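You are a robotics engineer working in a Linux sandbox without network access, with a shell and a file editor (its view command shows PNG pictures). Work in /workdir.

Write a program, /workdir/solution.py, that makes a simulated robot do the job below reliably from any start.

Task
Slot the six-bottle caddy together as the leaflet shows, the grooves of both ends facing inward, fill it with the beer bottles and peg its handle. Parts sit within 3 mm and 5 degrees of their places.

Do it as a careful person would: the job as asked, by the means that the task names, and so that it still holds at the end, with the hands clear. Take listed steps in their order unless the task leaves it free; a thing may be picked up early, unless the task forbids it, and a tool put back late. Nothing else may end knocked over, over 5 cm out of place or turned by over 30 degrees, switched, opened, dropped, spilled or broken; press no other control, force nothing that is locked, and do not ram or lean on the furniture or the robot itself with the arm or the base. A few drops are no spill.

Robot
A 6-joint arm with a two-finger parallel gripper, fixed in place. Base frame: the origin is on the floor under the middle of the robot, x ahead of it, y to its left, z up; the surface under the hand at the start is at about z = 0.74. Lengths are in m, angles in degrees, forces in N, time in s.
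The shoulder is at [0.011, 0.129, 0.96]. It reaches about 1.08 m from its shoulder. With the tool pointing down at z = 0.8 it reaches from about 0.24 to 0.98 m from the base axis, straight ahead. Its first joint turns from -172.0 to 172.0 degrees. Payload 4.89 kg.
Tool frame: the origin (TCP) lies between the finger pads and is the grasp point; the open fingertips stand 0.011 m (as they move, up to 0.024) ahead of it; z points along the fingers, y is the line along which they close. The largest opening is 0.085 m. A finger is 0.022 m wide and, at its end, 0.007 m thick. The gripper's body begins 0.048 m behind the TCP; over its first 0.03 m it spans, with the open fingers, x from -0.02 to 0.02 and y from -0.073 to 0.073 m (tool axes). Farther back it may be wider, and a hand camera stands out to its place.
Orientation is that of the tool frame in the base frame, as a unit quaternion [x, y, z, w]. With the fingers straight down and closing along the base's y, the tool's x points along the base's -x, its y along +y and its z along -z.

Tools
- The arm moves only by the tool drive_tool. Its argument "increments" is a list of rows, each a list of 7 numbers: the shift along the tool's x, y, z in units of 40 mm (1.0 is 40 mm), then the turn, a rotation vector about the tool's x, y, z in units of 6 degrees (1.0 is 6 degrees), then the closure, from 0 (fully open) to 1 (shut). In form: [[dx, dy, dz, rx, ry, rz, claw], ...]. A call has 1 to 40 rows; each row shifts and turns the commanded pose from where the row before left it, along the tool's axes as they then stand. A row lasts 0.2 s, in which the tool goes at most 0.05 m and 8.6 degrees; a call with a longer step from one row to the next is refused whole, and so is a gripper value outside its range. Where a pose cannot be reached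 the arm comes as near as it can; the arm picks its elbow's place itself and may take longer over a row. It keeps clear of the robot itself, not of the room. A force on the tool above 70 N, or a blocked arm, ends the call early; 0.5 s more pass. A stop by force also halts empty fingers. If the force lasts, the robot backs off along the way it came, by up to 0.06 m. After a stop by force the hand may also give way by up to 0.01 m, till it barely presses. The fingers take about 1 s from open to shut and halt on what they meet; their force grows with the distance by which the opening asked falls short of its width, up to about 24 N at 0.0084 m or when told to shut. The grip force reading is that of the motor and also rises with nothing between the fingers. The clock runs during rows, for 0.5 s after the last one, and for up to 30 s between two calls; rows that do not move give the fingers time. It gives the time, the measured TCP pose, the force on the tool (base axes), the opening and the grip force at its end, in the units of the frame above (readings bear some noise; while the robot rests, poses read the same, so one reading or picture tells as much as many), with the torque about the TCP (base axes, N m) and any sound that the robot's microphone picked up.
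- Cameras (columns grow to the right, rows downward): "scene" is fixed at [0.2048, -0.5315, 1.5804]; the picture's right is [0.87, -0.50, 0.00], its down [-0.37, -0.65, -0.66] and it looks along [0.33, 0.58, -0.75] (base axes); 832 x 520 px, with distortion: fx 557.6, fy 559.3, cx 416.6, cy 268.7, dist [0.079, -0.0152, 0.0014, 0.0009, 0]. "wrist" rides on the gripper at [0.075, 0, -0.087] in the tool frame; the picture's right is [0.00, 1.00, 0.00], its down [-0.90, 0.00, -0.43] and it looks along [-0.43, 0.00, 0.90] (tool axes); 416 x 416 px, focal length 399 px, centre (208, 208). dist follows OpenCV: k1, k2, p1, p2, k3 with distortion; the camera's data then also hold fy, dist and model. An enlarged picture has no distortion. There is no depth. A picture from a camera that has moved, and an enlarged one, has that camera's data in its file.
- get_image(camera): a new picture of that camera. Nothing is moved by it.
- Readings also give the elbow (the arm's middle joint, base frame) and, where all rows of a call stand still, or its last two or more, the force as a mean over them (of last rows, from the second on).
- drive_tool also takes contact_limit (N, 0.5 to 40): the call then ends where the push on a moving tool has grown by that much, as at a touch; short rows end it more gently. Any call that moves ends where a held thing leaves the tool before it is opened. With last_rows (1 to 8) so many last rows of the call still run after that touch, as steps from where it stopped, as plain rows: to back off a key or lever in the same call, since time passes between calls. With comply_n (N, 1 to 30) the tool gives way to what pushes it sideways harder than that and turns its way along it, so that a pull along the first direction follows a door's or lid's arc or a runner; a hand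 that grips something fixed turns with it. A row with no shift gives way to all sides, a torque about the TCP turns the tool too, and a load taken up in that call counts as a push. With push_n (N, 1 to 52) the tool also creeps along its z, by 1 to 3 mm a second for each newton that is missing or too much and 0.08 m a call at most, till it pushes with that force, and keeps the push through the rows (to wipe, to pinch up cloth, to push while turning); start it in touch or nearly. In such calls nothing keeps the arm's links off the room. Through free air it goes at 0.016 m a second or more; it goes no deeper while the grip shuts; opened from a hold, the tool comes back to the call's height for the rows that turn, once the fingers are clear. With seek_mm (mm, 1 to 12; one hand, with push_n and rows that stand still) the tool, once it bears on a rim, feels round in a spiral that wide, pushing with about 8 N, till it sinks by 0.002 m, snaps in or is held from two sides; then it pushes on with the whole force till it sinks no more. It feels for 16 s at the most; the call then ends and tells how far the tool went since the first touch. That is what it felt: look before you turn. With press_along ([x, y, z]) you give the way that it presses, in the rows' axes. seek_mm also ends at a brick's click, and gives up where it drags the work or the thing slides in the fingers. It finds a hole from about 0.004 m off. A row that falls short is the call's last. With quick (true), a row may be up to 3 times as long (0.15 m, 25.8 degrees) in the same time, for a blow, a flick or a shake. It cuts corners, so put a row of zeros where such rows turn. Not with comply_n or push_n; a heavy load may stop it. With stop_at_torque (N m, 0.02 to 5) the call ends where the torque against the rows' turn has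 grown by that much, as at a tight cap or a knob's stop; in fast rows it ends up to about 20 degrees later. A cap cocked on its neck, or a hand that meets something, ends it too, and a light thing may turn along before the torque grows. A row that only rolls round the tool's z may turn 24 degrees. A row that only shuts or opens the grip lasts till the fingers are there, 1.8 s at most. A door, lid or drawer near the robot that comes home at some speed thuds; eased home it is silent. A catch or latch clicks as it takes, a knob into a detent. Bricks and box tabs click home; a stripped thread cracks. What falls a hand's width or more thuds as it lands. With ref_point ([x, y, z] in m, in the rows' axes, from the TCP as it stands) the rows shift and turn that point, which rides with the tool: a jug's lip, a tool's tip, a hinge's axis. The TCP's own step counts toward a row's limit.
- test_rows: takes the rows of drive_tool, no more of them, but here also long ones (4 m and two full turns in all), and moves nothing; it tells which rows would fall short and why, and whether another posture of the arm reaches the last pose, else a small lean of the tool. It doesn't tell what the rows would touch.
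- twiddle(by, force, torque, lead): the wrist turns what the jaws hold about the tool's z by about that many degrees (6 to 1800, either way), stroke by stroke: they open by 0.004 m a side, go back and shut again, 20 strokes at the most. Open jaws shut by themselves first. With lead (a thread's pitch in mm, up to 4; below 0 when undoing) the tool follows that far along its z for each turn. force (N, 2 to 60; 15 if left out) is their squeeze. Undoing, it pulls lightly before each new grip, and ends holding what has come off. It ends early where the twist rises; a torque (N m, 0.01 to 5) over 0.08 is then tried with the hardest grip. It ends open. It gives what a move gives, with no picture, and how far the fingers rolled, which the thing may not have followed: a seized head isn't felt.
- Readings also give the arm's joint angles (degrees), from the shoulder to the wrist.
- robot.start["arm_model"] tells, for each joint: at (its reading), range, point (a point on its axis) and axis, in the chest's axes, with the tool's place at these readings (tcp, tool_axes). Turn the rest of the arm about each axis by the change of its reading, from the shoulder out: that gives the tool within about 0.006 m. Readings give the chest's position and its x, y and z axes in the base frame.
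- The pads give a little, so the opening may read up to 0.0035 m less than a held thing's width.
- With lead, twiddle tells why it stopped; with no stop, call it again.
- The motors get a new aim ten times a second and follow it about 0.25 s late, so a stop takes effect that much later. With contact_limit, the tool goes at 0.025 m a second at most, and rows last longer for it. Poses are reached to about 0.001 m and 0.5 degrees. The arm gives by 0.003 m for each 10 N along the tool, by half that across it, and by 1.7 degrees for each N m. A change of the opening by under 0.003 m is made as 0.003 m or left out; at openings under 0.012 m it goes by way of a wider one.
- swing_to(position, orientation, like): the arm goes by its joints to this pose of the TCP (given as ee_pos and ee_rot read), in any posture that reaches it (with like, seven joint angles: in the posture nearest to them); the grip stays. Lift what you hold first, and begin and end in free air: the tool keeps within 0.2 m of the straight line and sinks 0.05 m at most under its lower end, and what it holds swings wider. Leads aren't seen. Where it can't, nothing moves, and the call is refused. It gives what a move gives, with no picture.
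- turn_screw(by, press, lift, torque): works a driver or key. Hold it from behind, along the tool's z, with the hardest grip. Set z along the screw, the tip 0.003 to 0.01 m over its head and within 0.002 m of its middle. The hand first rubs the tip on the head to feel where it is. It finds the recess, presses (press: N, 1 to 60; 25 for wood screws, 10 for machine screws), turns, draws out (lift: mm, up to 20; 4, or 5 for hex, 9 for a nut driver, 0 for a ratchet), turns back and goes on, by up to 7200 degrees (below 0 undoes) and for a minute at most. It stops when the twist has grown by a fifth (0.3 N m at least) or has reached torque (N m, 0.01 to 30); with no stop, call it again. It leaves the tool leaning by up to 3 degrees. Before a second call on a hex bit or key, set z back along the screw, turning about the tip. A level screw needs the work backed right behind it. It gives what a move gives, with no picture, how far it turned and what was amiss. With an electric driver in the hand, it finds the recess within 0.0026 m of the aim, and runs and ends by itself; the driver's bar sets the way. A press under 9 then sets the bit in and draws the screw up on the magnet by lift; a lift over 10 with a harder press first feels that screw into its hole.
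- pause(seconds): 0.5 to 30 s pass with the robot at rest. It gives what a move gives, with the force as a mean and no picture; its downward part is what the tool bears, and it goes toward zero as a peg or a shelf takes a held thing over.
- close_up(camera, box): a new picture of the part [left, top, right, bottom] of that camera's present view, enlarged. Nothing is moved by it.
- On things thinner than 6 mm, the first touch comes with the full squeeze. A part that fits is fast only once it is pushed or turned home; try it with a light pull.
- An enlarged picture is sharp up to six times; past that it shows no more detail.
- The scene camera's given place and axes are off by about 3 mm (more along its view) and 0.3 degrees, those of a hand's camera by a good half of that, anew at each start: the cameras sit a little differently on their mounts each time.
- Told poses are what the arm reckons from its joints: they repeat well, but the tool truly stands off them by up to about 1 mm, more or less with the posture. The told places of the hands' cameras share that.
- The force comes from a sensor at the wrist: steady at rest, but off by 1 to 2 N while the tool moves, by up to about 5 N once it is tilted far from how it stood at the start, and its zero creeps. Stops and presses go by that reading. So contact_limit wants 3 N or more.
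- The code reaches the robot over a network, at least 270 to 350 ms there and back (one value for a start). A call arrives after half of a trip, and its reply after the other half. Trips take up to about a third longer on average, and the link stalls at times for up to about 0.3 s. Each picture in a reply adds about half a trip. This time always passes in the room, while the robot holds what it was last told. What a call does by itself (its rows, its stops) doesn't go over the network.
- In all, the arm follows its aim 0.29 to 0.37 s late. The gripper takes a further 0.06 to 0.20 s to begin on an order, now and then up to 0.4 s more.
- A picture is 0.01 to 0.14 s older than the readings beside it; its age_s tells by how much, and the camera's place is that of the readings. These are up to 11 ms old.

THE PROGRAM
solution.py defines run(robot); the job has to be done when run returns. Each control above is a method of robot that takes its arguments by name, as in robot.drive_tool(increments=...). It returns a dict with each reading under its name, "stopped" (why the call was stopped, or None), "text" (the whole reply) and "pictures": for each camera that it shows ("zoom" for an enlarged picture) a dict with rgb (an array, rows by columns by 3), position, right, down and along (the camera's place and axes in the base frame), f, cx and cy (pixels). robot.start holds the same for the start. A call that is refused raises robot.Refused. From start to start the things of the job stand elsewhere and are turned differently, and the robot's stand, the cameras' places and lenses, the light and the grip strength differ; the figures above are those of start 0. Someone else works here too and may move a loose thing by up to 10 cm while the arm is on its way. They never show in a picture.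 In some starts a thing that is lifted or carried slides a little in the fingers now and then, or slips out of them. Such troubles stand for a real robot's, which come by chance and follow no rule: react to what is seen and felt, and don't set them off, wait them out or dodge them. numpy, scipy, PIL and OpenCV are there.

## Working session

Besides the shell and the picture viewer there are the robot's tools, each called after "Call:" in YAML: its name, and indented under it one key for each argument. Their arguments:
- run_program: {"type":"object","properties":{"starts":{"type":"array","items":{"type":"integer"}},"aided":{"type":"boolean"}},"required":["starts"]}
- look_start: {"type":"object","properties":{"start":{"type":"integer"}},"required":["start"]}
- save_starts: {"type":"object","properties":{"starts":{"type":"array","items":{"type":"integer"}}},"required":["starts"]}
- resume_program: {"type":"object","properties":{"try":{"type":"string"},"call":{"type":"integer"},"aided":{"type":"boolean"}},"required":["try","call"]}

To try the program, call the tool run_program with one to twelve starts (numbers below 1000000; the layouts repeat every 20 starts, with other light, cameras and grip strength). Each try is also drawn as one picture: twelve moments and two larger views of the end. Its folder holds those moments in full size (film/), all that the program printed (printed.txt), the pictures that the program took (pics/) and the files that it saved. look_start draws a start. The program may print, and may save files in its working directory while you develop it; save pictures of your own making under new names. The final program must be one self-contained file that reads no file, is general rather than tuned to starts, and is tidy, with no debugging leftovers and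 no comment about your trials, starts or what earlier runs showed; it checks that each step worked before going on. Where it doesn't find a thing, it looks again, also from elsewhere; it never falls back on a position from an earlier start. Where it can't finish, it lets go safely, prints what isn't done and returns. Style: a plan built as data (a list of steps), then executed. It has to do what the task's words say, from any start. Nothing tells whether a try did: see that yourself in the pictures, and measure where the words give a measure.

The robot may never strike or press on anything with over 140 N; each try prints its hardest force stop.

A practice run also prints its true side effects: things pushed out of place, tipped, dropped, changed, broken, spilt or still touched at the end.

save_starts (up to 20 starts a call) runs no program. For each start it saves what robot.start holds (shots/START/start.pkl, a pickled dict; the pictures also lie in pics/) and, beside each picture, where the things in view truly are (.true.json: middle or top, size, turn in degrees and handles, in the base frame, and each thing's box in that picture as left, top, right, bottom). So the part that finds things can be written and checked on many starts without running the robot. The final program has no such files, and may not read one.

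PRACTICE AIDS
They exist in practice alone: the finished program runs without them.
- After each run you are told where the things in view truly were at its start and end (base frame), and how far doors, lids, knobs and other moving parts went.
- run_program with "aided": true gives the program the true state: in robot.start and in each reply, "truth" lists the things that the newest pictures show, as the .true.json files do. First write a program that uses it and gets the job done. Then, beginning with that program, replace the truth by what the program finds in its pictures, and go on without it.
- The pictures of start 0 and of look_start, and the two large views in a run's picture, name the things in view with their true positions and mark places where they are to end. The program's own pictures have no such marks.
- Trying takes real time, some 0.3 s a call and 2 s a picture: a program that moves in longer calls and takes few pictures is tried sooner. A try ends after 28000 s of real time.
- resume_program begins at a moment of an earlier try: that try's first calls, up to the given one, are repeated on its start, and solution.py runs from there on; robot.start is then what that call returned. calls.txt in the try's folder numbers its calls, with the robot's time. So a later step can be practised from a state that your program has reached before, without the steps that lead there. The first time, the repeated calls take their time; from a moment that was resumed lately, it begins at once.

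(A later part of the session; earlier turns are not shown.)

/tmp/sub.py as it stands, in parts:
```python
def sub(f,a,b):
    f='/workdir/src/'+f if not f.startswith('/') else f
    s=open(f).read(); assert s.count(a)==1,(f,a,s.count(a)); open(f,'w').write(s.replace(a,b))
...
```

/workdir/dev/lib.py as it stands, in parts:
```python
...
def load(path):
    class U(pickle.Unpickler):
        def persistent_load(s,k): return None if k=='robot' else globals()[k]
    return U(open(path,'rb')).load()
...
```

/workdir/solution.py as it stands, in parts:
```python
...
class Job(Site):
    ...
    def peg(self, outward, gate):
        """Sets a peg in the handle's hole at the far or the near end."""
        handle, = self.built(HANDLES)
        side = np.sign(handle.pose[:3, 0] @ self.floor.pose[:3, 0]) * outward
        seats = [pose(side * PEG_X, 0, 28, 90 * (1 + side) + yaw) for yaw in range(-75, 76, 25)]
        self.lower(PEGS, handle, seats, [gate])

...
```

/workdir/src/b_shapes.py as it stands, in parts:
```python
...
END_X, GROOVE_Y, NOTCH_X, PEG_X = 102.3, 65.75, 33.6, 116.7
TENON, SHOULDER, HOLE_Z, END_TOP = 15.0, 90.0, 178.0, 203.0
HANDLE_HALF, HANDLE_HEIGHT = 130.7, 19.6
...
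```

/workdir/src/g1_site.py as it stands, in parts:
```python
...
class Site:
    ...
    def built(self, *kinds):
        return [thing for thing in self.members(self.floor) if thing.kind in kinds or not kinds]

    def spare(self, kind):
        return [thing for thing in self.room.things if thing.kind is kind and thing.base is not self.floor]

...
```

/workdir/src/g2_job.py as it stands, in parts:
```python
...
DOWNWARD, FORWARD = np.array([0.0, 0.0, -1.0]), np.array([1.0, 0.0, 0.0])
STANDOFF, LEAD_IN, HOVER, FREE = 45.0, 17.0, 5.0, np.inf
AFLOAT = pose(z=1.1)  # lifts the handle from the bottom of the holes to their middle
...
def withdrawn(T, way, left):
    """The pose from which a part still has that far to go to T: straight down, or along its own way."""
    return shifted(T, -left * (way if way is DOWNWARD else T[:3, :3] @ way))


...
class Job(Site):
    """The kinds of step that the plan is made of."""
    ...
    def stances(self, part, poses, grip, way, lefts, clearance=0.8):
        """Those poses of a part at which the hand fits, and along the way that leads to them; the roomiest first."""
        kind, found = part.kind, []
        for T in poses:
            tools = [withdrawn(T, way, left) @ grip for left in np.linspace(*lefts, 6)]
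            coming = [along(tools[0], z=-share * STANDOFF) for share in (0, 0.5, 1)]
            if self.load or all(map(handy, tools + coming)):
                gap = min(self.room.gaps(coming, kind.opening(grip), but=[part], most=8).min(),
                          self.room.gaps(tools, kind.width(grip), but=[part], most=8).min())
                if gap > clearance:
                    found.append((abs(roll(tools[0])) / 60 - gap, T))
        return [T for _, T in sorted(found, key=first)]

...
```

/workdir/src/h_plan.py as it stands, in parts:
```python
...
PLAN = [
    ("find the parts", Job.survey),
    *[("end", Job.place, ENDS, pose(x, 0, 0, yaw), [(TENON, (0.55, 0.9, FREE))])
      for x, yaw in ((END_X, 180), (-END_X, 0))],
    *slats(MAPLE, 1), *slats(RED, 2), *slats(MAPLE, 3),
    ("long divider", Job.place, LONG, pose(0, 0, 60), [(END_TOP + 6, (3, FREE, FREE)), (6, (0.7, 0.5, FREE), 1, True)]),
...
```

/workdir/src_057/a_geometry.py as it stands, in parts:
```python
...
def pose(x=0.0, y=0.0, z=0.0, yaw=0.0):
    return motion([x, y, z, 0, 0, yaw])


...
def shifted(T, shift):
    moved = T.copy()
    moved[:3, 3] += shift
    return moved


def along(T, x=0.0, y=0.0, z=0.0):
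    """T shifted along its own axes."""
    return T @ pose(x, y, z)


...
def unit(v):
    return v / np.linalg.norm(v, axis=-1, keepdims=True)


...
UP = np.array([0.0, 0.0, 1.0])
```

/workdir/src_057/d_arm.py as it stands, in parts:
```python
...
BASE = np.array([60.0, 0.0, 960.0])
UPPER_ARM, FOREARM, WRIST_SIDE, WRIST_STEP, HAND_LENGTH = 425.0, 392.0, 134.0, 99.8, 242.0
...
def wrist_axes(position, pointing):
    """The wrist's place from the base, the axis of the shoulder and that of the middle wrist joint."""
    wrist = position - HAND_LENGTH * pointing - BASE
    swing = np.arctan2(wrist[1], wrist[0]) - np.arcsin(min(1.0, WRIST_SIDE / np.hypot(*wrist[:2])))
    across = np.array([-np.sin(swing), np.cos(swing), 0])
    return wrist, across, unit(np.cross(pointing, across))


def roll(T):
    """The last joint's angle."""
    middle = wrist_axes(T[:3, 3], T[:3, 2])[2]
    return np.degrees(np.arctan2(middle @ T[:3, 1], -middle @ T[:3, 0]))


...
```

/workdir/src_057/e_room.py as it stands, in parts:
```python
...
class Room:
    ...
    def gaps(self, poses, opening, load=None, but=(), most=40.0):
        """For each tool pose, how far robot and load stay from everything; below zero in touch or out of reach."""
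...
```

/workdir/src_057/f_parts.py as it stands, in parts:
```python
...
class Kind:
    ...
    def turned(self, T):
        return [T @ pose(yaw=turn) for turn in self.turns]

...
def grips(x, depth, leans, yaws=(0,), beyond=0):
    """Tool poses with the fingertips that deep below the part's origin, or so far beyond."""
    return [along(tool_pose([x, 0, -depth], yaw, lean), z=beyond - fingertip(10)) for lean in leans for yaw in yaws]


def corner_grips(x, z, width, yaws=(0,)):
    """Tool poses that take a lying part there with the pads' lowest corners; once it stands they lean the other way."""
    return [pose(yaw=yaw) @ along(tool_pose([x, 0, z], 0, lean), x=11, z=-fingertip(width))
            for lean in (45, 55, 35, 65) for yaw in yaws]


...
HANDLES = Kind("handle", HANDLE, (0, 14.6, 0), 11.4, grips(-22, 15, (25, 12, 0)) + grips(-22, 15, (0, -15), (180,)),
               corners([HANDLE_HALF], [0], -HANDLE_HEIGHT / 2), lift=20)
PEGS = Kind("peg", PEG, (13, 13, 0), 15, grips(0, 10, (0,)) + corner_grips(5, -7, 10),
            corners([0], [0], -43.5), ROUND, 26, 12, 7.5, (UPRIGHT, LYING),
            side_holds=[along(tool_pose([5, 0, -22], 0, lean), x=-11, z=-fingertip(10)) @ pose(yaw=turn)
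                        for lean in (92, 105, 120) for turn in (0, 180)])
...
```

View /workdir/runs/057_start221/film.png

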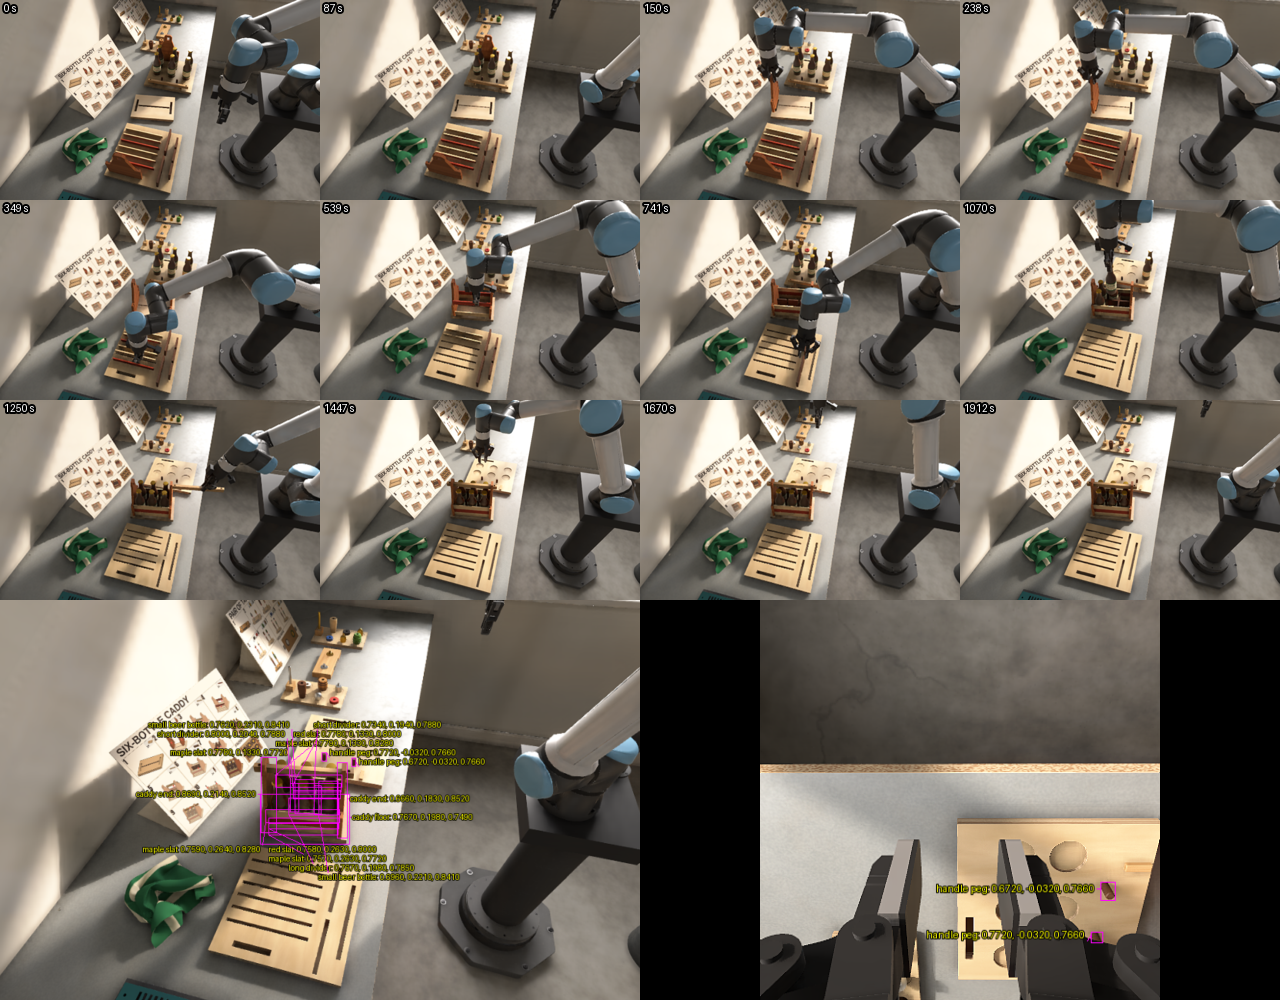

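```bash
cd /workdir; cat src/e_room.py; for d in runs/057_*; do echo $d; awk '/^STEP 22/,0' $d/log.txt | grep -E '^  (holes|sits|handle)|TROUBLE' | cut -c1-150; done
```

```text
# ---------------------------------------------------------------- routes

CRUISE_Z = 1010.0


@dataclass(eq=False)
class Thing:
    shape: Shape
    pose: np.ndarray
    kind: object = None
    home: tuple = None       # its tray and its place there
    base: object = None      # the tray or the caddy's floor that it now sits on
    seat: np.ndarray = None  # its place on the floor, once it is built in
    misses: tuple = ()       # poses at which it seemed to be but could not be taken


class Room:
    """What stands where, and ways for the hand through it; a load is a thing with its pose in the tool frame."""

    def __init__(self):
        self.things = [Thing(TABLE, pose(z=TABLE_Z))]

    def add(self, *fields):
        self.things.append(Thing(*fields))
        return self.things[-1]

    def bodies(self, *but):
        return [(thing.shape, thing.pose) for thing in self.things if thing not in but]

    def gap(self, points, *but):
        """How far the points stay from everything; below zero within something."""
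        return min((apply(inverse(T), points) @ planes[:, :3].T + planes[:, 3]).max(1).min()
                   for shape, T in self.bodies(*but) for planes in shape.solids)

    def gaps(self, poses, opening, load=None, but=(), most=40.0):
        """For each tool pose, how far robot and load stay from everything; below zero in touch or out of reach."""
        skin = np.concatenate([PALM.skin, fingers(round(opening)).skin]
                              + ([apply(load[1], load[0].shape.skin)] if load else []))
        bodies = [(shape, inverse(T), apply(T, shape.skin))
                  for shape, T in self.bodies(*but, *(load or ())[:1])]
        lows, highs = (np.array([pick(points, axis=0) for _, _, points in bodies]) for pick in (np.min, np.max))
        result = np.full(len(poses), most)
        for k, T in enumerate(poses):
            corners = skeleton(T)
            if corners is None:
                result[k] = -1000
                continue
            links = spaced(np.stack([corners[2:-1], corners[3:]], 1), 30.0)[0]
            for points, radius in ((apply(T, skin), 0), (links, LINK_RADIUS)):
                reach = most + radius
                for b in np.flatnonzero(np.all((lows < points.max(0) + reach) & (highs > points.min(0) - reach), 1)):
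                    near = points[np.all((points > lows[b] - reach) & (points < highs[b] + reach), 1)]
                    local = apply(bodies[b][1], near).T
                    for planes in bodies[b][0].solids if len(near) else ():
                        result[k] = min(result[k], (planes[:, :3] @ local + planes[:, 3:]).max(0).min() - radius)
        return result

    def route(self, start, goal, opening, load=None):
        """Rows from start to goal, high above the table where the reach allows, and slower close to things."""
        ends = self.gaps([start, goal], opening, load)
        if ends[1] < 0:
            return None
        for stops in self.detours(start, goal, load):
            path = [start]
            for stop in stops + [goal]:
                path += arc(path[-1], stop) if travel(PALM, path[-1], stop) > 0.01 else []
            if any(skeleton(T) is None for T in path[1:]):
                continue
            gaps = self.gaps(path, opening, load)
            aside = np.array([[np.hypot(*(T - end)[:2, 3]) + abs(roll(T) - roll(end)) for end in (start, goal)]
                              for T in path])
            if np.all(gaps >= np.minimum(15, (np.minimum(ends - 1, 1.5) + 0.3 * aside).min(1))):
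                steps = np.clip(np.minimum(gaps[:-1], gaps[1:]), 8, 40)
                return [T for a, b, step in zip(path, path[1:], steps) for T in between(a, b, step, step / 5)] + [goal]
        return None

    def detours(self, start, goal, load):
        """Lists of stops between start and goal, the plainest first."""
        if travel(PALM, start, goal) < 100:
            yield []
        skin = np.concatenate([fingers(0).skin] + ([apply(load[1], load[0].shape.skin)] if load else []))
        hang = max(T[2, 3] - apply(T, skin)[:, 2].min() for T in (start, goal))
        lowest = max(start[2, 3], goal[2, 3])
        heights = [*np.arange(CRUISE_Z + hang, lowest, -30), lowest]
        for height, inward in product(heights, (0, 100, 200)):
            up, down = (raised(T, height) for T in (start, goal))
            yield [up, drawn_in(up, height, inward), drawn_in(down, height, inward), down]


def raised(T, height):
    """T lifted toward that height as far as the arm reaches."""
    for z in np.arange(height, T[2, 3], -10):
        if handy(lifted := shifted(T, UP * (z - T[2, 3]))):
            return lifted
    return T


def drawn_in(T, height, least):
    """T at that height, drawn toward the base by least or as much more as the arm needs."""
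    inward = unit((BASE - T[:3, 3]) * [1, 1, 0])
    for way in range(least, 400, 10):
        moved = rolled(T[:3, 3] + inward * way + UP * (height - T[2, 3]), T[:3, 2], roll(T))
        if handy(moved):
            return moved
    return T


runs/057_start218
  handle [713, 715, 717] [-0.06 -0.18  0.54 -0.09  0.    0.12] [0.97 0.6  0.87] [-0.27  0.2 ]
  holes [-0.   -0.11] [-0.06 -0.21  0.   -0.09 -0.03  0.2 ]
  sits True
  holes [0.27 0.26] [[-0.05 -0.49  0.1 ]]
  handle [731, 733, 735] [-1.35 -0.57  0.17 -0.08  0.   -0.02] [0.98 0.73 0.92] [-0.33  0.05]
  holes [-0.05 -0.35] [-0.63 -0.68  0.01 -0.09  0.01 -0.06]
runs/057_start219
  handle [713, 715, 717] [ 0.62 -0.56  0.39  0.04  0.   -0.34] [0.86 0.92 0.85] [-0.05  0.49]
  holes [0.89 1.17] [ 0.12 -0.31 -0.06  0.05  0.02 -0.32]
  sits True
  holes [1.4  0.53] [[ 0.12 -0.53 -0.11]]
  handle [732, 734, 736] [ 0.25 -0.91  0.23  0.07  0.   -0.18] [0.86 0.83 0.87] [0.16 0.27]
  holes [1.24 1.  ] [ 0.02 -0.52 -0.08  0.08 -0.   -0.18]
runs/057_start220
  handle [758, 760, 762] [ 0.32 -0.8   0.92 -0.13  0.    0.07] [0.95 0.89 0.97] [-0.4   0.35]
  holes [-0.04 -0.29] [ 0.03 -0.5   0.02 -0.12 -0.    0.08]
  sits True
  holes [-0.15 -0.93] [[0.02 0.42 0.04]]
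  handle [780, 782, 784] [-0.41  0.31  0.32 -0.09 -0.    0.01] [0.96 0.87 0.97] [-0.49  0.44]
  holes [-0.19  0.28] [ 0.31  0.18  0.03 -0.11 -0.01  0.01]
runs/057_start221
runs/057_start222
  handle [716, 718, 720] [ 0.27 -0.49  0.27 -0.11 -0.   -0.1 ] [0.9  0.63 0.5 ] [-0.11  0.62]
  holes [-0.47 -0.42] [ 0.78 -0.46  0.05 -0.1  -0.01 -0.1 ]
  sits True
  holes [-0.51 -0.1 ] [[ 0.79 -0.19  0.07]]
  handle [735, 737, 739] [ 0.2  -0.83  0.22 -0.1  -0.   -0.02] [0.9  0.62 0.51] [0.13 0.21]
  holes [-0.4  -0.54] [ 0.25 -0.79  0.05 -0.09 -0.    0.04]
runs/057_start223
  handle [692, 694, 696] [ 0.86 -0.41 -0.28 -0.14  0.    0.08] [0.98 0.95 0.97] [-0.45  0.15]
  holes [-0.12  0.41] [ 0.11 -0.38 -0.06 -0.16 -0.    0.11]
  sits True
  holes [-0.02  0.15] [[ 0.11 -0.27 -0.05]]
  handle [712, 714, 716] [-0.74 -1.19  0.45 -0.13 -0.   -0.03] [0.98 0.84 0.98] [-0.24  0.12]
  holes [-0.13  0.12] [-0.17 -0.83 -0.07 -0.13 -0.01  0.02]
runs/057_start224
  handle [772, 774, 776] [ 0.29 -0.01  0.37 -0.05  0.   -0.02] [0.87 0.83 0.65] [-1.81  0.34]
  holes [-0.38  0.03] [ 0.63  0.04 -0.01 -0.05 -0.04 -0.01]
  sits True
  holes [-0.24 -0.13] [[0.63 0.24 0.09]]
  handle [791, 793, 795] [-0.59 -0.23  0.59 -0.06 -0.    0.  ] [0.92 0.77 0.7 ] [ 0.06 -0.1 ]
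  holes [ 0.01 -0.19] [-0.18 -0.29 -0.01 -0.06 -0.01 -0.02]
runs/057_start225
  handle [695, 697, 699] [ 1.43 -0.32  0.15 -0.05  0.    0.09] [0.82 0.62 0.97] [ 0.03 -0.18]
  holes [0.19 0.  ] [ 1.46 -0.34 -0.03 -0.06 -0.    0.1 ]
  sits False
  holes [0.13 0.07] [[ 1.46 -0.4   0.  ]]
  handle [715, 717, 719] [-0.17 -0.36 -0.11 -0.05  0.    0.2 ] [0.97 0.74 0.74] [-0.22 -0.3 ]
  holes [ 0.04 -0.03] [ 0.29 -0.31 -0.04 -0.07 -0.    0.19]
runs/057_start226
  handle [772, 774, 776] [-1.56 -0.77  0.84 -0.11  0.    0.08] [0.9  0.93 0.92] [-0.55 -0.41]
  holes [-0.39 -0.84] [-1.23 -0.56 -0.01 -0.1  -0.01  0.06]
  sits False
  holes [-0.23 -0.86] [[-1.23 -0.4   0.04]]
  handle [791, 793, 795] [ 0.16 -0.6   0.61 -0.14 -0.   -0.21] [0.92 0.95 0.89] [-0.36 -0.17]
  holes [-0.2  -0.74] [ 0.04 -0.19  0.01 -0.13  0.01 -0.2 ]
runs/057_start227
  handle [698, 700, 702] [-0.21 -0.31 -0.02 -0.15  0.   -0.01] [0.8  0.95 0.76] [-0.25  0.69]
  holes [0.58 0.94] [-0.42 -0.42 -0.02 -0.15  0.    0.03]
  sits True
  holes [ 0.27 -0.23] [[-0.42 -0.61 -0.01]]
  handle [716, 718, 720] [-0.75 -0.71  0.05 -0.13  0.   -0.12] [0.92 0.95 0.74] [-0.97  0.65]
  holes [0.56 0.74] [-0.51 -0.68 -0.   -0.13  0.   -0.06]
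runs/057_start228
  handle [792, 794, 796] [-0.62 -0.34  0.19 -0.03  0.    0.08] [0.92 0.62 0.57] [0.27 0.85]
  holes [0.34 0.51] [-0.5  -0.32 -0.07 -0.03 -0.01  0.13]
  sits True
  holes [0.28 0.41] [[-0.5   0.07 -0.03]]
  handle [812, 814, 816] [-1.29 -0.08  0.28 -0.01  0.    0.13] [0.92 0.71 0.81] [0.31 0.57]
  holes [0.45 0.25] [-0.54 -0.18 -0.05 -0.02 -0.01  0.12]
runs/057_start229
  handle [822, 824, 826] [ 1.56 -0.57 -0.01  0.04 -0.    0.02] [0.55 0.62 0.45] [0.61 0.24]
  holes [ 0.85 -0.08] [ 0.27 -0.39 -0.01  0.05 -0.02  0.02]
  sits True
  holes [ 0.37 -0.19] [[ 0.28 -0.45  0.05]]
  handle [841, 843, 845] [ 1.15 -0.93  0.02  0.03  0.   -0.1 ] [0.55 0.67 0.4 ] [0.81 0.15]
  holes [ 1.12 -0.39] [-0.47 -0.63 -0.06  0.04  0.04 -0.08]
```

```bash
cd /workdir; cat > /tmp/r1.py <<'E'
exec(open('/workdir/dev/lib.py').read())
def log(*a): pass
def margin(T):
    wrist, across, middle = wrist_axes(T[:3, 3], T[:3, 2])
    tip, ahead = wrist - WRIST_STEP * middle, np.cross(across, UP)
    return np.hypot(tip @ ahead, tip[2])
for R in ('057_start221','056_start201'):
    j,_=load(f'/workdir/runs/{R}/state20.pkl')
    handle,=j.built(HANDLES); side=np.sign(handle.pose[:3,0]@j.floor.pose[:3,0])
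    seats=[handle.pose@pose(side*PEG_X,0,28,90*(1+side)+yaw) for yaw in range(-75,76,25)]
    part=j.spare(PEGS)[1]; print(R,seats[0][:3,3],j.rise)
    for gi,grip in enumerate(PEGS.grips):
        print(' grip',gi,'starts',len(j.stances(part,PEGS.turned(part.pose),grip,DOWNWARD,(0,26),-1)),'ends',len(j.stances(part,seats,grip,DOWNWARD,(0,32.5),-1)),
          'span seat',np.round([margin(T@grip) for T in seats[3:4]]),'standoff',np.round([margin(along(T@grip,z=-STANDOFF)) for T in seats[3:4]],1),
          'gap',np.round([j.room.gaps([T@grip],28,but=[part],most=8)[0] for T in seats],1))
E
python3 /tmp/r1.py; cat dev/feas.py | head -60
```

```text
057_start221 [884.08 216.87 973.73] 0.1250234466335769
 grip 0 starts 12 ends 0 span seat [790.] standoff [806.5] gap [    3     3     3 -1000     3     3     3]
 grip 1 starts 6 ends 0 span seat [997.] standoff [1036.4] gap [-1000 -1000 -1000 -1000 -1000 -1000 -1000]
 grip 2 starts 0 ends 0 span seat [1031.] standoff [1073.4] gap [-1000 -1000 -1000 -1000 -1000 -1000 -1000]
 grip 3 starts 7 ends 0 span seat [958.] standoff [994.] gap [-1000 -1000 -1000 -1000 -1000 -1000 -1000]
 grip 4 starts 0 ends 0 span seat [1060.] standoff [1104.3] gap [-1000 -1000 -1000 -1000 -1000 -1000 -1000]
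056_start201 [882.51 215.63 973.59] 0.10039013123412133
 grip 0 starts 12 ends 6 span seat [787.] standoff [803.6] gap [    3     3     3 -1000     3     3     3]
 grip 1 starts 6 ends 0 span seat [995.] standoff [1034.1] gap [-1000 -1000 -1000 -1000 -1000 -1000 -1000]
 grip 2 starts 0 ends 0 span seat [1029.] standoff [1071.2] gap [-1000 -1000 -1000 -1000 -1000 -1000 -1000]
 grip 3 starts 7 ends 0 span seat [956.] standoff [991.6] gap [-1000 -1000 -1000 -1000 -1000 -1000 -1000]
 grip 4 starts 0 ends 0 span seat [1058.] standoff [1102.3] gap [-1000 -1000 -1000 -1000 -1000 -1000 -1000]
exec(open('/workdir/dev/lib.py').read())
```

```bash
cd /workdir; cat > /tmp/e.py <<'E'
exec(open('/tmp/sub.py').read())
sub('g2_job.py','''            if self.load or all(map(handy, tools + coming)):''','''            if self.load or all(map(handy, tools + coming[:2 if clearance < 0 else 3])):''')
sub('f_parts.py','''grips(0, 10, (0,)) + corner_grips(5, -7, 10),''','''grips(0, 10, (0,)) + corner_grips(5, -7, 10) + grips(0, 8, (-10,)),''')
E
cat > /tmp/r2.py <<'E'
exec(open('/workdir/dev/lib.py').read())
def log(*a): pass
from multiprocessing import Pool
class Ok(Exception): pass
def pick(s,part,grip): raise Ok([i for i,g in enumerate(part.kind.grips) if g is grip][0])
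Job.pick=pick
def go(s,*a): raise Ok('r')
Job.go=go; Job.find_handle=lambda s,h:None
runs={}
for R in sorted(glob.glob('/workdir/runs/05[567]_*')): runs[int(R.split('start')[1])%20]=R
STEPS=eval(sys.argv[1]); SHIFTS=eval(sys.argv[2])
def one(L):
    out=[]; t=time.time()
    for i in STEPS:
        row=''
        for d in SHIFTS:
            try: j,_=load(f'{runs[L]}/state{i}.pkl')
            except FileNotFoundError: row+='?'; continue
            for th in j.room.things[1:]:
                base=th.base if th.base is not None else th
                th.new=shifted(th.pose,unit((base.pose[:3,3]-BASE)*[1,1,0])*d)
            for th in j.room.things[1:]: th.pose=th.new
            try: PLAN[i][1](j,*PLAN[i][2:])
            except Ok as e: row+=str(e)[-1]
            except Trouble as e: row+='X'
        out.append(f'{i}:{row}')
    return f'{L:2d} '+' '.join(out)+f' {time.time()-t:.0f}s'
for l in Pool(2).imap(one,sorted(runs)): print(l,flush=True)
E
timeout 400 python3 /tmp/r2.py 'range(1,22)' '(-10,10)'
```

```text
 0 1:00 2:00 3:00 4:00 5:00 6:00 7:00 8:00 9:00 10:00 11:00 12:00 13:00 14:00 15:00 16:00 17:00 18:10 19:rr 20:00 21:00 4s
 1 1:00 2:77 3:00 4:00 5:00 6:00 7:00 8:00 9:00 10:00 11:00 12:00 13:01 14:00 15:00 16:00 17:00 18:00 19:rr 20:0X 21:?? 5s
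 2 1:00 2:00 3:00 4:00 5:00 6:00 7:00 8:00 9:00 10:11 11:00 12:00 13:00 14:00 15:00 16:00 17:00 18:00 19:rr 20:00 21:00 4s
 3 1:00 2:00 3:00 4:00 5:00 6:00 7:00 8:00 9:00 10:00 11:00 12:00 13:00 14:00 15:00 16:00 17:00 18:11 19:rr 20:00 21:00 4s
 4 1:00 2:33 3:00 4:00 5:00 6:00 7:00 8:00 9:00 10:00 11:11 12:00 13:00 14:00 15:00 16:00 17:00 18:00 19:rr 20:00 21:00 4s
 5 1:00 2:33 3:00 4:00 5:00 6:00 7:00 8:00 9:00 10:00 11:00 12:00 13:00 14:00 15:00 16:00 17:00 18:00 19:rr 20:00 21:00 4s
 6 1:00 2:11 3:00 4:00 5:00 6:00 7:00 8:00 9:00 10:00 11:11 12:00 13:00 14:00 15:00 16:00 17:00 18:00 19:rr 20:00 21:00 4s
 7 1:00 2:33 3:00 4:00 5:00 6:00 7:00 8:00 9:00 10:00 11:00 12:00 13:00 14:00 15:00 16:00 17:00 18:00 19:rr 20:00 21:00 4s
 8 1:00 2:00 3:00 4:00 5:00 6:00 7:00 8:00 9:00 10:00 11:00 12:00 13:00 14:00 15:00 16:00 17:00 18:11 19:rr 20:00 21:00 4s
 9 1:00 2:37 3:00 4:00 5:00 6:00 7:00 8:00 9:00 10:00 11:00 12:00 13:00 14:00 15:00 16:00 17:00 18:00 19:rr 20:00 21:00 4s
10 1:00 2:13 3:00 4:00 5:00 6:00 7:00 8:00 9:00 10:00 11:00 12:00 13:00 14:00 15:00 16:00 17:00 18:00 19:rr 20:00 21:00 4s
11 1:00 2:11 3:00 4:00 5:00 6:00 7:00 8:00 9:00 10:00 11:00 12:00 13:00 14:00 15:00 16:00 17:00 18:00 19:rr 20:00 21:00 4s
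12 1:00 2:00 3:00 4:00 5:00 6:00 7:00 8:00 9:00 10:00 11:00 12:00 13:00 14:00 15:00 16:00 17:00 18:00 19:rr 20:00 21:00 4s
13 1:00 2:00 3:00 4:00 5:00 6:00 7:00 8:00 9:00 10:00 11:00 12:00 13:00 14:00 15:00 16:00 17:00 18:11 19:rr 20:00 21:00 4s
14 1:00 2:01 3:00 4:00 5:00 6:00 7:00 8:00 9:00 10:00 11:11 12:00 13:00 14:00 15:00 16:00 17:00 18:00 19:rr 20:00 21:00 4s
15 1:00 2:33 3:00 4:00 5:00 6:00 7:00 8:00 9:00 10:00 11:00 12:00 13:00 14:00 15:00 16:00 17:00 18:00 19:rr 20:00 21:00 4s
16 1:00 2:33 3:00 4:00 5:00 6:00 7:00 8:00 9:00 10:00 11:00 12:00 13:00 14:00 15:00 16:00 17:00 18:00 19:rr 20:00 21:00 4s
17 1:00 2:11 3:00 4:00 5:00 6:00 7:00 8:00 9:00 10:00 11:00 12:00 13:00 14:00 15:00 16:00 17:00 18:00 19:rr 20:00 21:00 4s
18 1:00 2:00 3:00 4:00 5:00 6:00 7:00 8:00 9:00 10:00 11:00 12:00 13:00 14:00 15:00 16:00 17:00 18:11 19:rr 20:00 21:00 4s
19 1:00 2:11 3:00 4:00 5:00 6:00 7:00 8:00 9:00 10:00 11:00 12:00 13:00 14:00 15:00 16:00 17:00 18:00 19:rr 20:00 21:00 4s
```

```bash
cd /workdir; cat > /tmp/e.py <<'E'
exec(open('/tmp/sub.py').read())
sub('f_parts.py','''grips(0, 10, (0,)) + corner_grips(5, -7, 10),''','''grips(0, 10, (0,)) + corner_grips(5, -7, 10) + grips(0, 8, (-10,)),''')
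E
python3 /tmp/e.py; timeout 500 python3 /tmp/r2.py 'range(1,22)' '(-50,0,25,50)'
```

```text
 0 1:0000 2:0000 3:0000 4:0000 5:0000 6:0000 7:0000 8:0000 9:0000 10:0000 11:0000 12:0000 13:0000 14:0000 15:0000 16:0000 17:0000 18:1000 19:rrrr 20:0000 21:0000 7s
 1 1:0005 2:3771 3:0000 4:0000 5:0000 6:0000 7:0000 8:0000 9:0000 10:0000 11:0000 12:0011 13:0011 14:0000 15:0000 16:0000 17:0000 18:0000 19:rrrr 20:0555 21:???? 12s
 2 1:0000 2:0000 3:0000 4:0000 5:0000 6:0000 7:0000 8:0000 9:0000 10:0111 11:0000 12:0000 13:0000 14:0000 15:0000 16:0000 17:0000 18:0000 19:rrrr 20:0000 21:0000 7s
 3 1:0000 2:0000 3:0000 4:0000 5:0000 6:0000 7:0000 8:0000 9:0000 10:0000 11:0000 12:0000 13:0000 14:0000 15:0000 16:0000 17:0000 18:2110 19:rrrr 20:0000 21:0000 7s
 4 1:0000 2:0335 3:0000 4:0000 5:0000 6:0000 7:0000 8:0000 9:0000 10:0001 11:1111 12:0000 13:0000 14:0000 15:0000 16:0000 17:0000 18:X000 19:rrrr 20:0000 21:0000 8s
 5 1:0000 2:0377 3:0000 4:0000 5:0000 6:0000 7:0000 8:0000 9:0000 10:0000 11:0000 12:0001 13:0001 14:0000 15:0000 16:0000 17:0000 18:1000 19:rrrr 20:0005 21:0000 9s
 6 1:0000 2:1111 3:0000 4:0000 5:0000 6:0000 7:0000 8:0000 9:0000 10:0000 11:1111 12:0000 13:0000 14:0000 15:0000 16:0000 17:0000 18:X000 19:rrrr 20:0000 21:0000 8s
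 7 1:0000 2:1337 3:0000 4:0000 5:0000 6:0000 7:0000 8:0000 9:0000 10:0000 11:0000 12:0000 13:0000 14:0000 15:0000 16:0000 17:0000 18:0000 19:rrrr 20:0000 21:0000 7s
 8 1:0000 2:0000 3:0000 4:0000 5:0000 6:0000 7:0000 8:0000 9:0000 10:0000 11:0000 12:0000 13:0000 14:0000 15:0000 16:0000 17:0000 18:1100 19:rrrr 20:0000 21:0000 8s
 9 1:0000 2:3775 3:0000 4:0000 5:0000 6:0000 7:0000 8:0000 9:0000 10:0001 11:0001 12:0000 13:0000 14:0000 15:0000 16:0000 17:0000 18:0000 19:rrrr 20:0000 21:0000 8s
10 1:0000 2:1333 3:0000 4:0000 5:0000 6:0000 7:0000 8:0000 9:0000 10:0001 11:0001 12:0000 13:0000 14:0000 15:0000 16:0000 17:0000 18:0000 19:rrrr 20:0000 21:0000 7s
11 1:0000 2:0111 3:0000 4:0000 5:0000 6:0000 7:0000 8:0000 9:0000 10:0001 11:0001 12:0000 13:0000 14:0000 15:0000 16:0000 17:0000 18:X000 19:rrrr 20:0000 21:0000 9s
12 1:0000 2:0000 3:0000 4:0000 5:0000 6:0000 7:0000 8:0000 9:0000 10:0000 11:0000 12:0000 13:0000 14:0000 15:0000 16:0000 17:0000 18:X000 19:rrrr 20:0000 21:0000 8s
13 1:0000 2:0000 3:0000 4:0000 5:0000 6:0000 7:0000 8:0000 9:0000 10:0000 11:0000 12:0000 13:0000 14:0000 15:0000 16:0000 17:0000 18:2111 19:rrrr 20:0000 21:0000 7s
14 1:0000 2:0111 3:0000 4:0000 5:0000 6:0000 7:0000 8:0000 9:0000 10:0000 11:1111 12:0000 13:0000 14:0000 15:0000 16:0000 17:0000 18:0000 19:rrrr 20:0000 21:0000 8s
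15 1:0000 2:0337 3:0000 4:0000 5:0000 6:0000 7:0000 8:0000 9:0000 10:0000 11:0000 12:0001 13:0001 14:0000 15:0000 16:0000 17:0000 18:0000 19:rrrr 20:0055 21:0000 10s
16 1:0000 2:1377 3:0000 4:0000 5:0000 6:0000 7:0000 8:0000 9:0000 10:0000 11:0000 12:0000 13:0000 14:0000 15:0000 16:0000 17:0000 18:0000 19:rrrr 20:0000 21:0000 7s
17 1:0000 2:1111 3:0000 4:0000 5:0000 6:0000 7:0000 8:0000 9:0000 10:0000 11:0000 12:0000 13:0000 14:0000 15:0000 16:0000 17:0000 18:1000 19:rrrr 20:0000 21:0000 7s
18 1:0000 2:0000 3:0000 4:0000 5:0000 6:0000 7:0000 8:0000 9:0000 10:0000 11:0000 12:0000 13:0000 14:0000 15:0000 16:0000 17:0000 18:1100 19:rrrr 20:0000 21:0000 7s
19 1:0000 2:1111 3:0000 4:0000 5:0000 6:0000 7:0000 8:0000 9:0000 10:0000 11:0000 12:0000 13:0000 14:0000 15:0000 16:0000 17:0000 18:1000 19:rrrr 20:0000 21:0000 7s
```

```bash
cd /workdir; cat > /tmp/m10.py <<'E'
import numpy as np
D={218:(700,77,-173,(802,90),(599,66),(584,64),(816,91)),219:(663,139,-92,(667,241),(659,37),(658,22),(667,255)),
220:(628,84,-153,(719,131),(537,38),(525,32),(732,138)),222:(706,80,-88,(702,182),(711,-22),(711,-37),(702,197)),
223:(654,70,-164,(752,98),(555,41),(542,36),(766,102)),224:(748,139,-88,(752,36),(745,241),(752,22),(744,256)),
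225:(758,101,2,(655,98),(860,105),(641,98),(874,105)),226:(612,131,-92.6,(617,233),(608,29),(607,13),(618,246)),
227:(641,178,-100.3,(623,77),(660,279),(620,63),(662,293)),228:(705,61,-169.6,(806,79),(604,42),(590,40),(819,82)),
229:(738,189,-92,(734,87),(742,291),(734,72),(742,305))}
for s,(x,y,a,*P) in D.items():
    a=np.radians(a); R=np.array([[np.cos(a),np.sin(a)],[-np.sin(a),np.cos(a)]]); L=(np.array(P)-[x,y])@R.T
    E=L-np.c_[np.sign(L[:,0])*[102.3,102.3,116.7,116.7],np.zeros(4)]
    print(s,'handle %.1f'%E[2:,0].mean(),'ends, pegs',np.linalg.norm(E,axis=1).round(1))
E
python3 /tmp/m10.py
```

```text
218 handle -0.1 ends, pegs [0.7 1.6 1.2 0.3]
219 handle 0.5 ends, pegs [0.5 0.5 1.  0.6]
220 handle -0.9 ends, pegs [0.6 0.5 1.4 1. ]
222 handle 0.0 ends, pegs [0.5 1.4 1.  0.4]
223 handle 0.3 ends, pegs [0.4 1.  1.8 0.2]
224 handle 0.0 ends, pegs [0.9 0.6 0.4 0.4]
225 handle -0.5 ends, pegs [1.  0.5 1.1 0.6]
226 handle 1.5 ends, pegs [0.4 0.7 1.5 1.7]
227 handle 0.0 ends, pegs [0.5 0.8 0.2 0.2]
228 handle 0.5 ends, pegs [0.6 0.7 0.2 0.8]
229 handle 0.5 ends, pegs [0.5 0.5 0.4 0.6]
```

```bash
cd /workdir; timeout 200 python3 /tmp/r2.py '[18]' '(-15,-20,-30,-40,-50,-70,70,100)' | tr '\n' ';'; echo; sed 's/^runs={}/HANDLES.grips+=grips(-22,15,(-15,-28))+grips(-22,15,(15,28,-28),(180,))\nruns={}/' /tmp/r2.py > /tmp/r3.py; timeout 200 python3 /tmp/r3.py '[18]' '(-15,-20,-30,-40,-50,-70,70,100)' | tr '\n' ';'
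```

```text
 0 18:11111X00 1s; 1 18:00000000 0s; 2 18:00000100 1s; 3 18:11112X00 1s; 4 18:000XXX00 1s; 5 18:00001100 0s; 6 18:0XXXXX00 1s; 7 18:00000X00 1s; 8 18:11111100 1s; 9 18:00000000 0s;10 18:00000000 0s;11 18:000XXX00 1s;12 18:0000XX00 1s;13 18:11122200 0s;14 18:00000000 1s;15 18:00000100 0s;16 18:00000000 1s;17 18:01111100 1s;18 18:11111100 0s;19 18:00001100 1s;
 0 18:11111X00 1s; 1 18:00000000 0s; 2 18:00000100 1s; 3 18:11112X00 1s; 4 18:0009XX00 1s; 5 18:00001100 0s; 6 18:0XXXXX00 2s; 7 18:00090X00 2s; 8 18:11111100 1s; 9 18:00000000 1s;10 18:00000000 1s;11 18:000XXX00 2s;12 18:0000XX00 1s;13 18:11122200 1s;14 18:00000000 1s;15 18:00000100 0s;16 18:00000900 1s;17 18:01111100 1s;18 18:11111100 0s;19 18:00001100 1s;
```

```bash
cd /workdir; cat > /tmp/r4.py <<'E'
exec(open('/workdir/dev/lib.py').read())
def log(*a): pass
for R,d in (('057_start226',0),('057_start226',-25),('057_start224',-45),('056_start211',-45)):
    j,_=load(f'/workdir/runs/{R}/state18.pkl')
    for th in j.room.things[1:]:
        base=th.base if th.base is not None else th
        th.new=shifted(th.pose,unit((base.pose[:3,3]-BASE)*[1,1,0])*d)
    for th in j.room.things[1:]: th.pose=th.new
    part,=j.spare(HANDLES); seats=[j.floor.pose@s for s in HANDLES.turned(pose(z=HOLE_Z + HANDLE_HEIGHT / 2) @ AFLOAT)]
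    lefts=(END_X,END_X + 6 + HANDLE_HALF+LEAD_IN); print(R,d)
    for gi,grip in enumerate(HANDLES.grips):
        st=j.stances(part,HANDLES.turned(part.pose),grip,DOWNWARD,(0,20),-1); en=j.stances(part,seats,grip,FORWARD,lefts,-1)
        print('  ',gi,len(st),len(en),[round(roll(T@grip)) for T in st],[round(roll(T@grip)) for T in en],
            'gaps at tray',[j.room.gaps([T@grip],26,but=[part],most=8)[0].round(1).item() for T in HANDLES.turned(part.pose)],
            'at seat',[j.room.gaps([withdrawn(T,FORWARD,l)@grip for l in np.linspace(*lefts,6)],26,but=[part],most=8).min().round(1).item() for T in seats])
E
python3 /tmp/r4.py
```

```text
057_start226 0
   0 1 2 [-24] [107, -103] gaps at tray [3, -5] at seat [6, 6]
   1 1 2 [-23] [-96, 100] gaps at tray [3, -5] at seat [5, 5]
   2 0 2 [] [-90, 95] gaps at tray [-2, -4] at seat [4, 4]
   3 0 2 [] [-85, 90] gaps at tray [-2, -4] at seat [4, 4]
   4 1 2 [157] [-78, 83] gaps at tray [5, -5] at seat [5, 5]
057_start226 -25
   0 0 2 [] [107, -104] gaps at tray [-4, -5] at seat [6, 6]
   1 0 2 [] [-97, 100] gaps at tray [-5, -8] at seat [5, 5]
   2 0 2 [] [-91, 94] gaps at tray [-5, -6] at seat [4, 4]
   3 0 2 [] [-86, 89] gaps at tray [-5, -6] at seat [4, 4]
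   4 0 2 [] [-78, 81] gaps at tray [-5, -5] at seat [5, 5]
057_start224 -45
   0 0 2 [] [100, -106] gaps at tray [-1, -2] at seat [6, 6]
   1 0 2 [] [95, -99] gaps at tray [-4, -4] at seat [5, 5]
   2 0 2 [] [90, -94] gaps at tray [-5, -5] at seat [4, 4]
   3 0 2 [] [86, -90] gaps at tray [-5, -5] at seat [4, 4]
   4 0 2 [] [79, -84] gaps at tray [-4, -3] at seat [5, 5]
056_start211 -45
   0 0 2 [] [-107, 99] gaps at tray [-2, -5] at seat [6, 6]
   1 0 2 [] [94, -100] gaps at tray [-3, -5] at seat [5, 5]
   2 0 2 [] [89, -95] gaps at tray [-5, -7] at seat [4, 4]
   3 0 2 [] [85, -91] gaps at tray [-5, -7] at seat [4, 4]
   4 0 2 [] [78, -85] gaps at tray [-3, -5] at seat [5, 5]
```

```bash
cd /workdir; cat > dev/forcelean.py <<'E'
def leanpeg(s,*a):
    keep=PEGS.grips; PEGS.grips=keep[-1:]+keep[:-1]
    try: return Job.peg(s,*a)
    finally: PEGS.grips=keep
PLAN[20]=(PLAN[20][0],leanpeg,*PLAN[20][2:])
E
EXTRA=dev/forcelean.py dev/build.sh; tail -8 solution.py; rm -rf src_058; cp -r src src_058; grep -n "PEGS = " -A4 src/f_parts.py
```

```text
        log('FAILED',traceback.format_exc()); print('step',STEP,repr(e))
def leanpeg(s,*a):
    keep=PEGS.grips; PEGS.grips=keep[-1:]+keep[:-1]
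    try: return Job.peg(s,*a)
    finally: PEGS.grips=keep
PLAN[20]=(PLAN[20][0],leanpeg,*PLAN[20][2:])
LAST=99
RESUME=None
90:PEGS = Kind("peg", PEG, (13, 13, 0), 15, grips(0, 10, (0,)) + corner_grips(5, -7, 10) + grips(0, 8, (-10,)),
91-            corners([0], [0], -43.5), ROUND, 26, 12, 7.5, (UPRIGHT, LYING),
92-            side_holds=[along(tool_pose([5, 0, -22], 0, lean), x=-11, z=-fingertip(10)) @ pose(yaw=turn)
93-                        for lean in (92, 105, 120) for turn in (0, 180)])
94-SECOND_HOLDS = grips(HANDLE_HALF - 65, 15, (0, -15, 15), (180,)) + grips(HANDLE_HALF - 65, 15, (15, 0))
```

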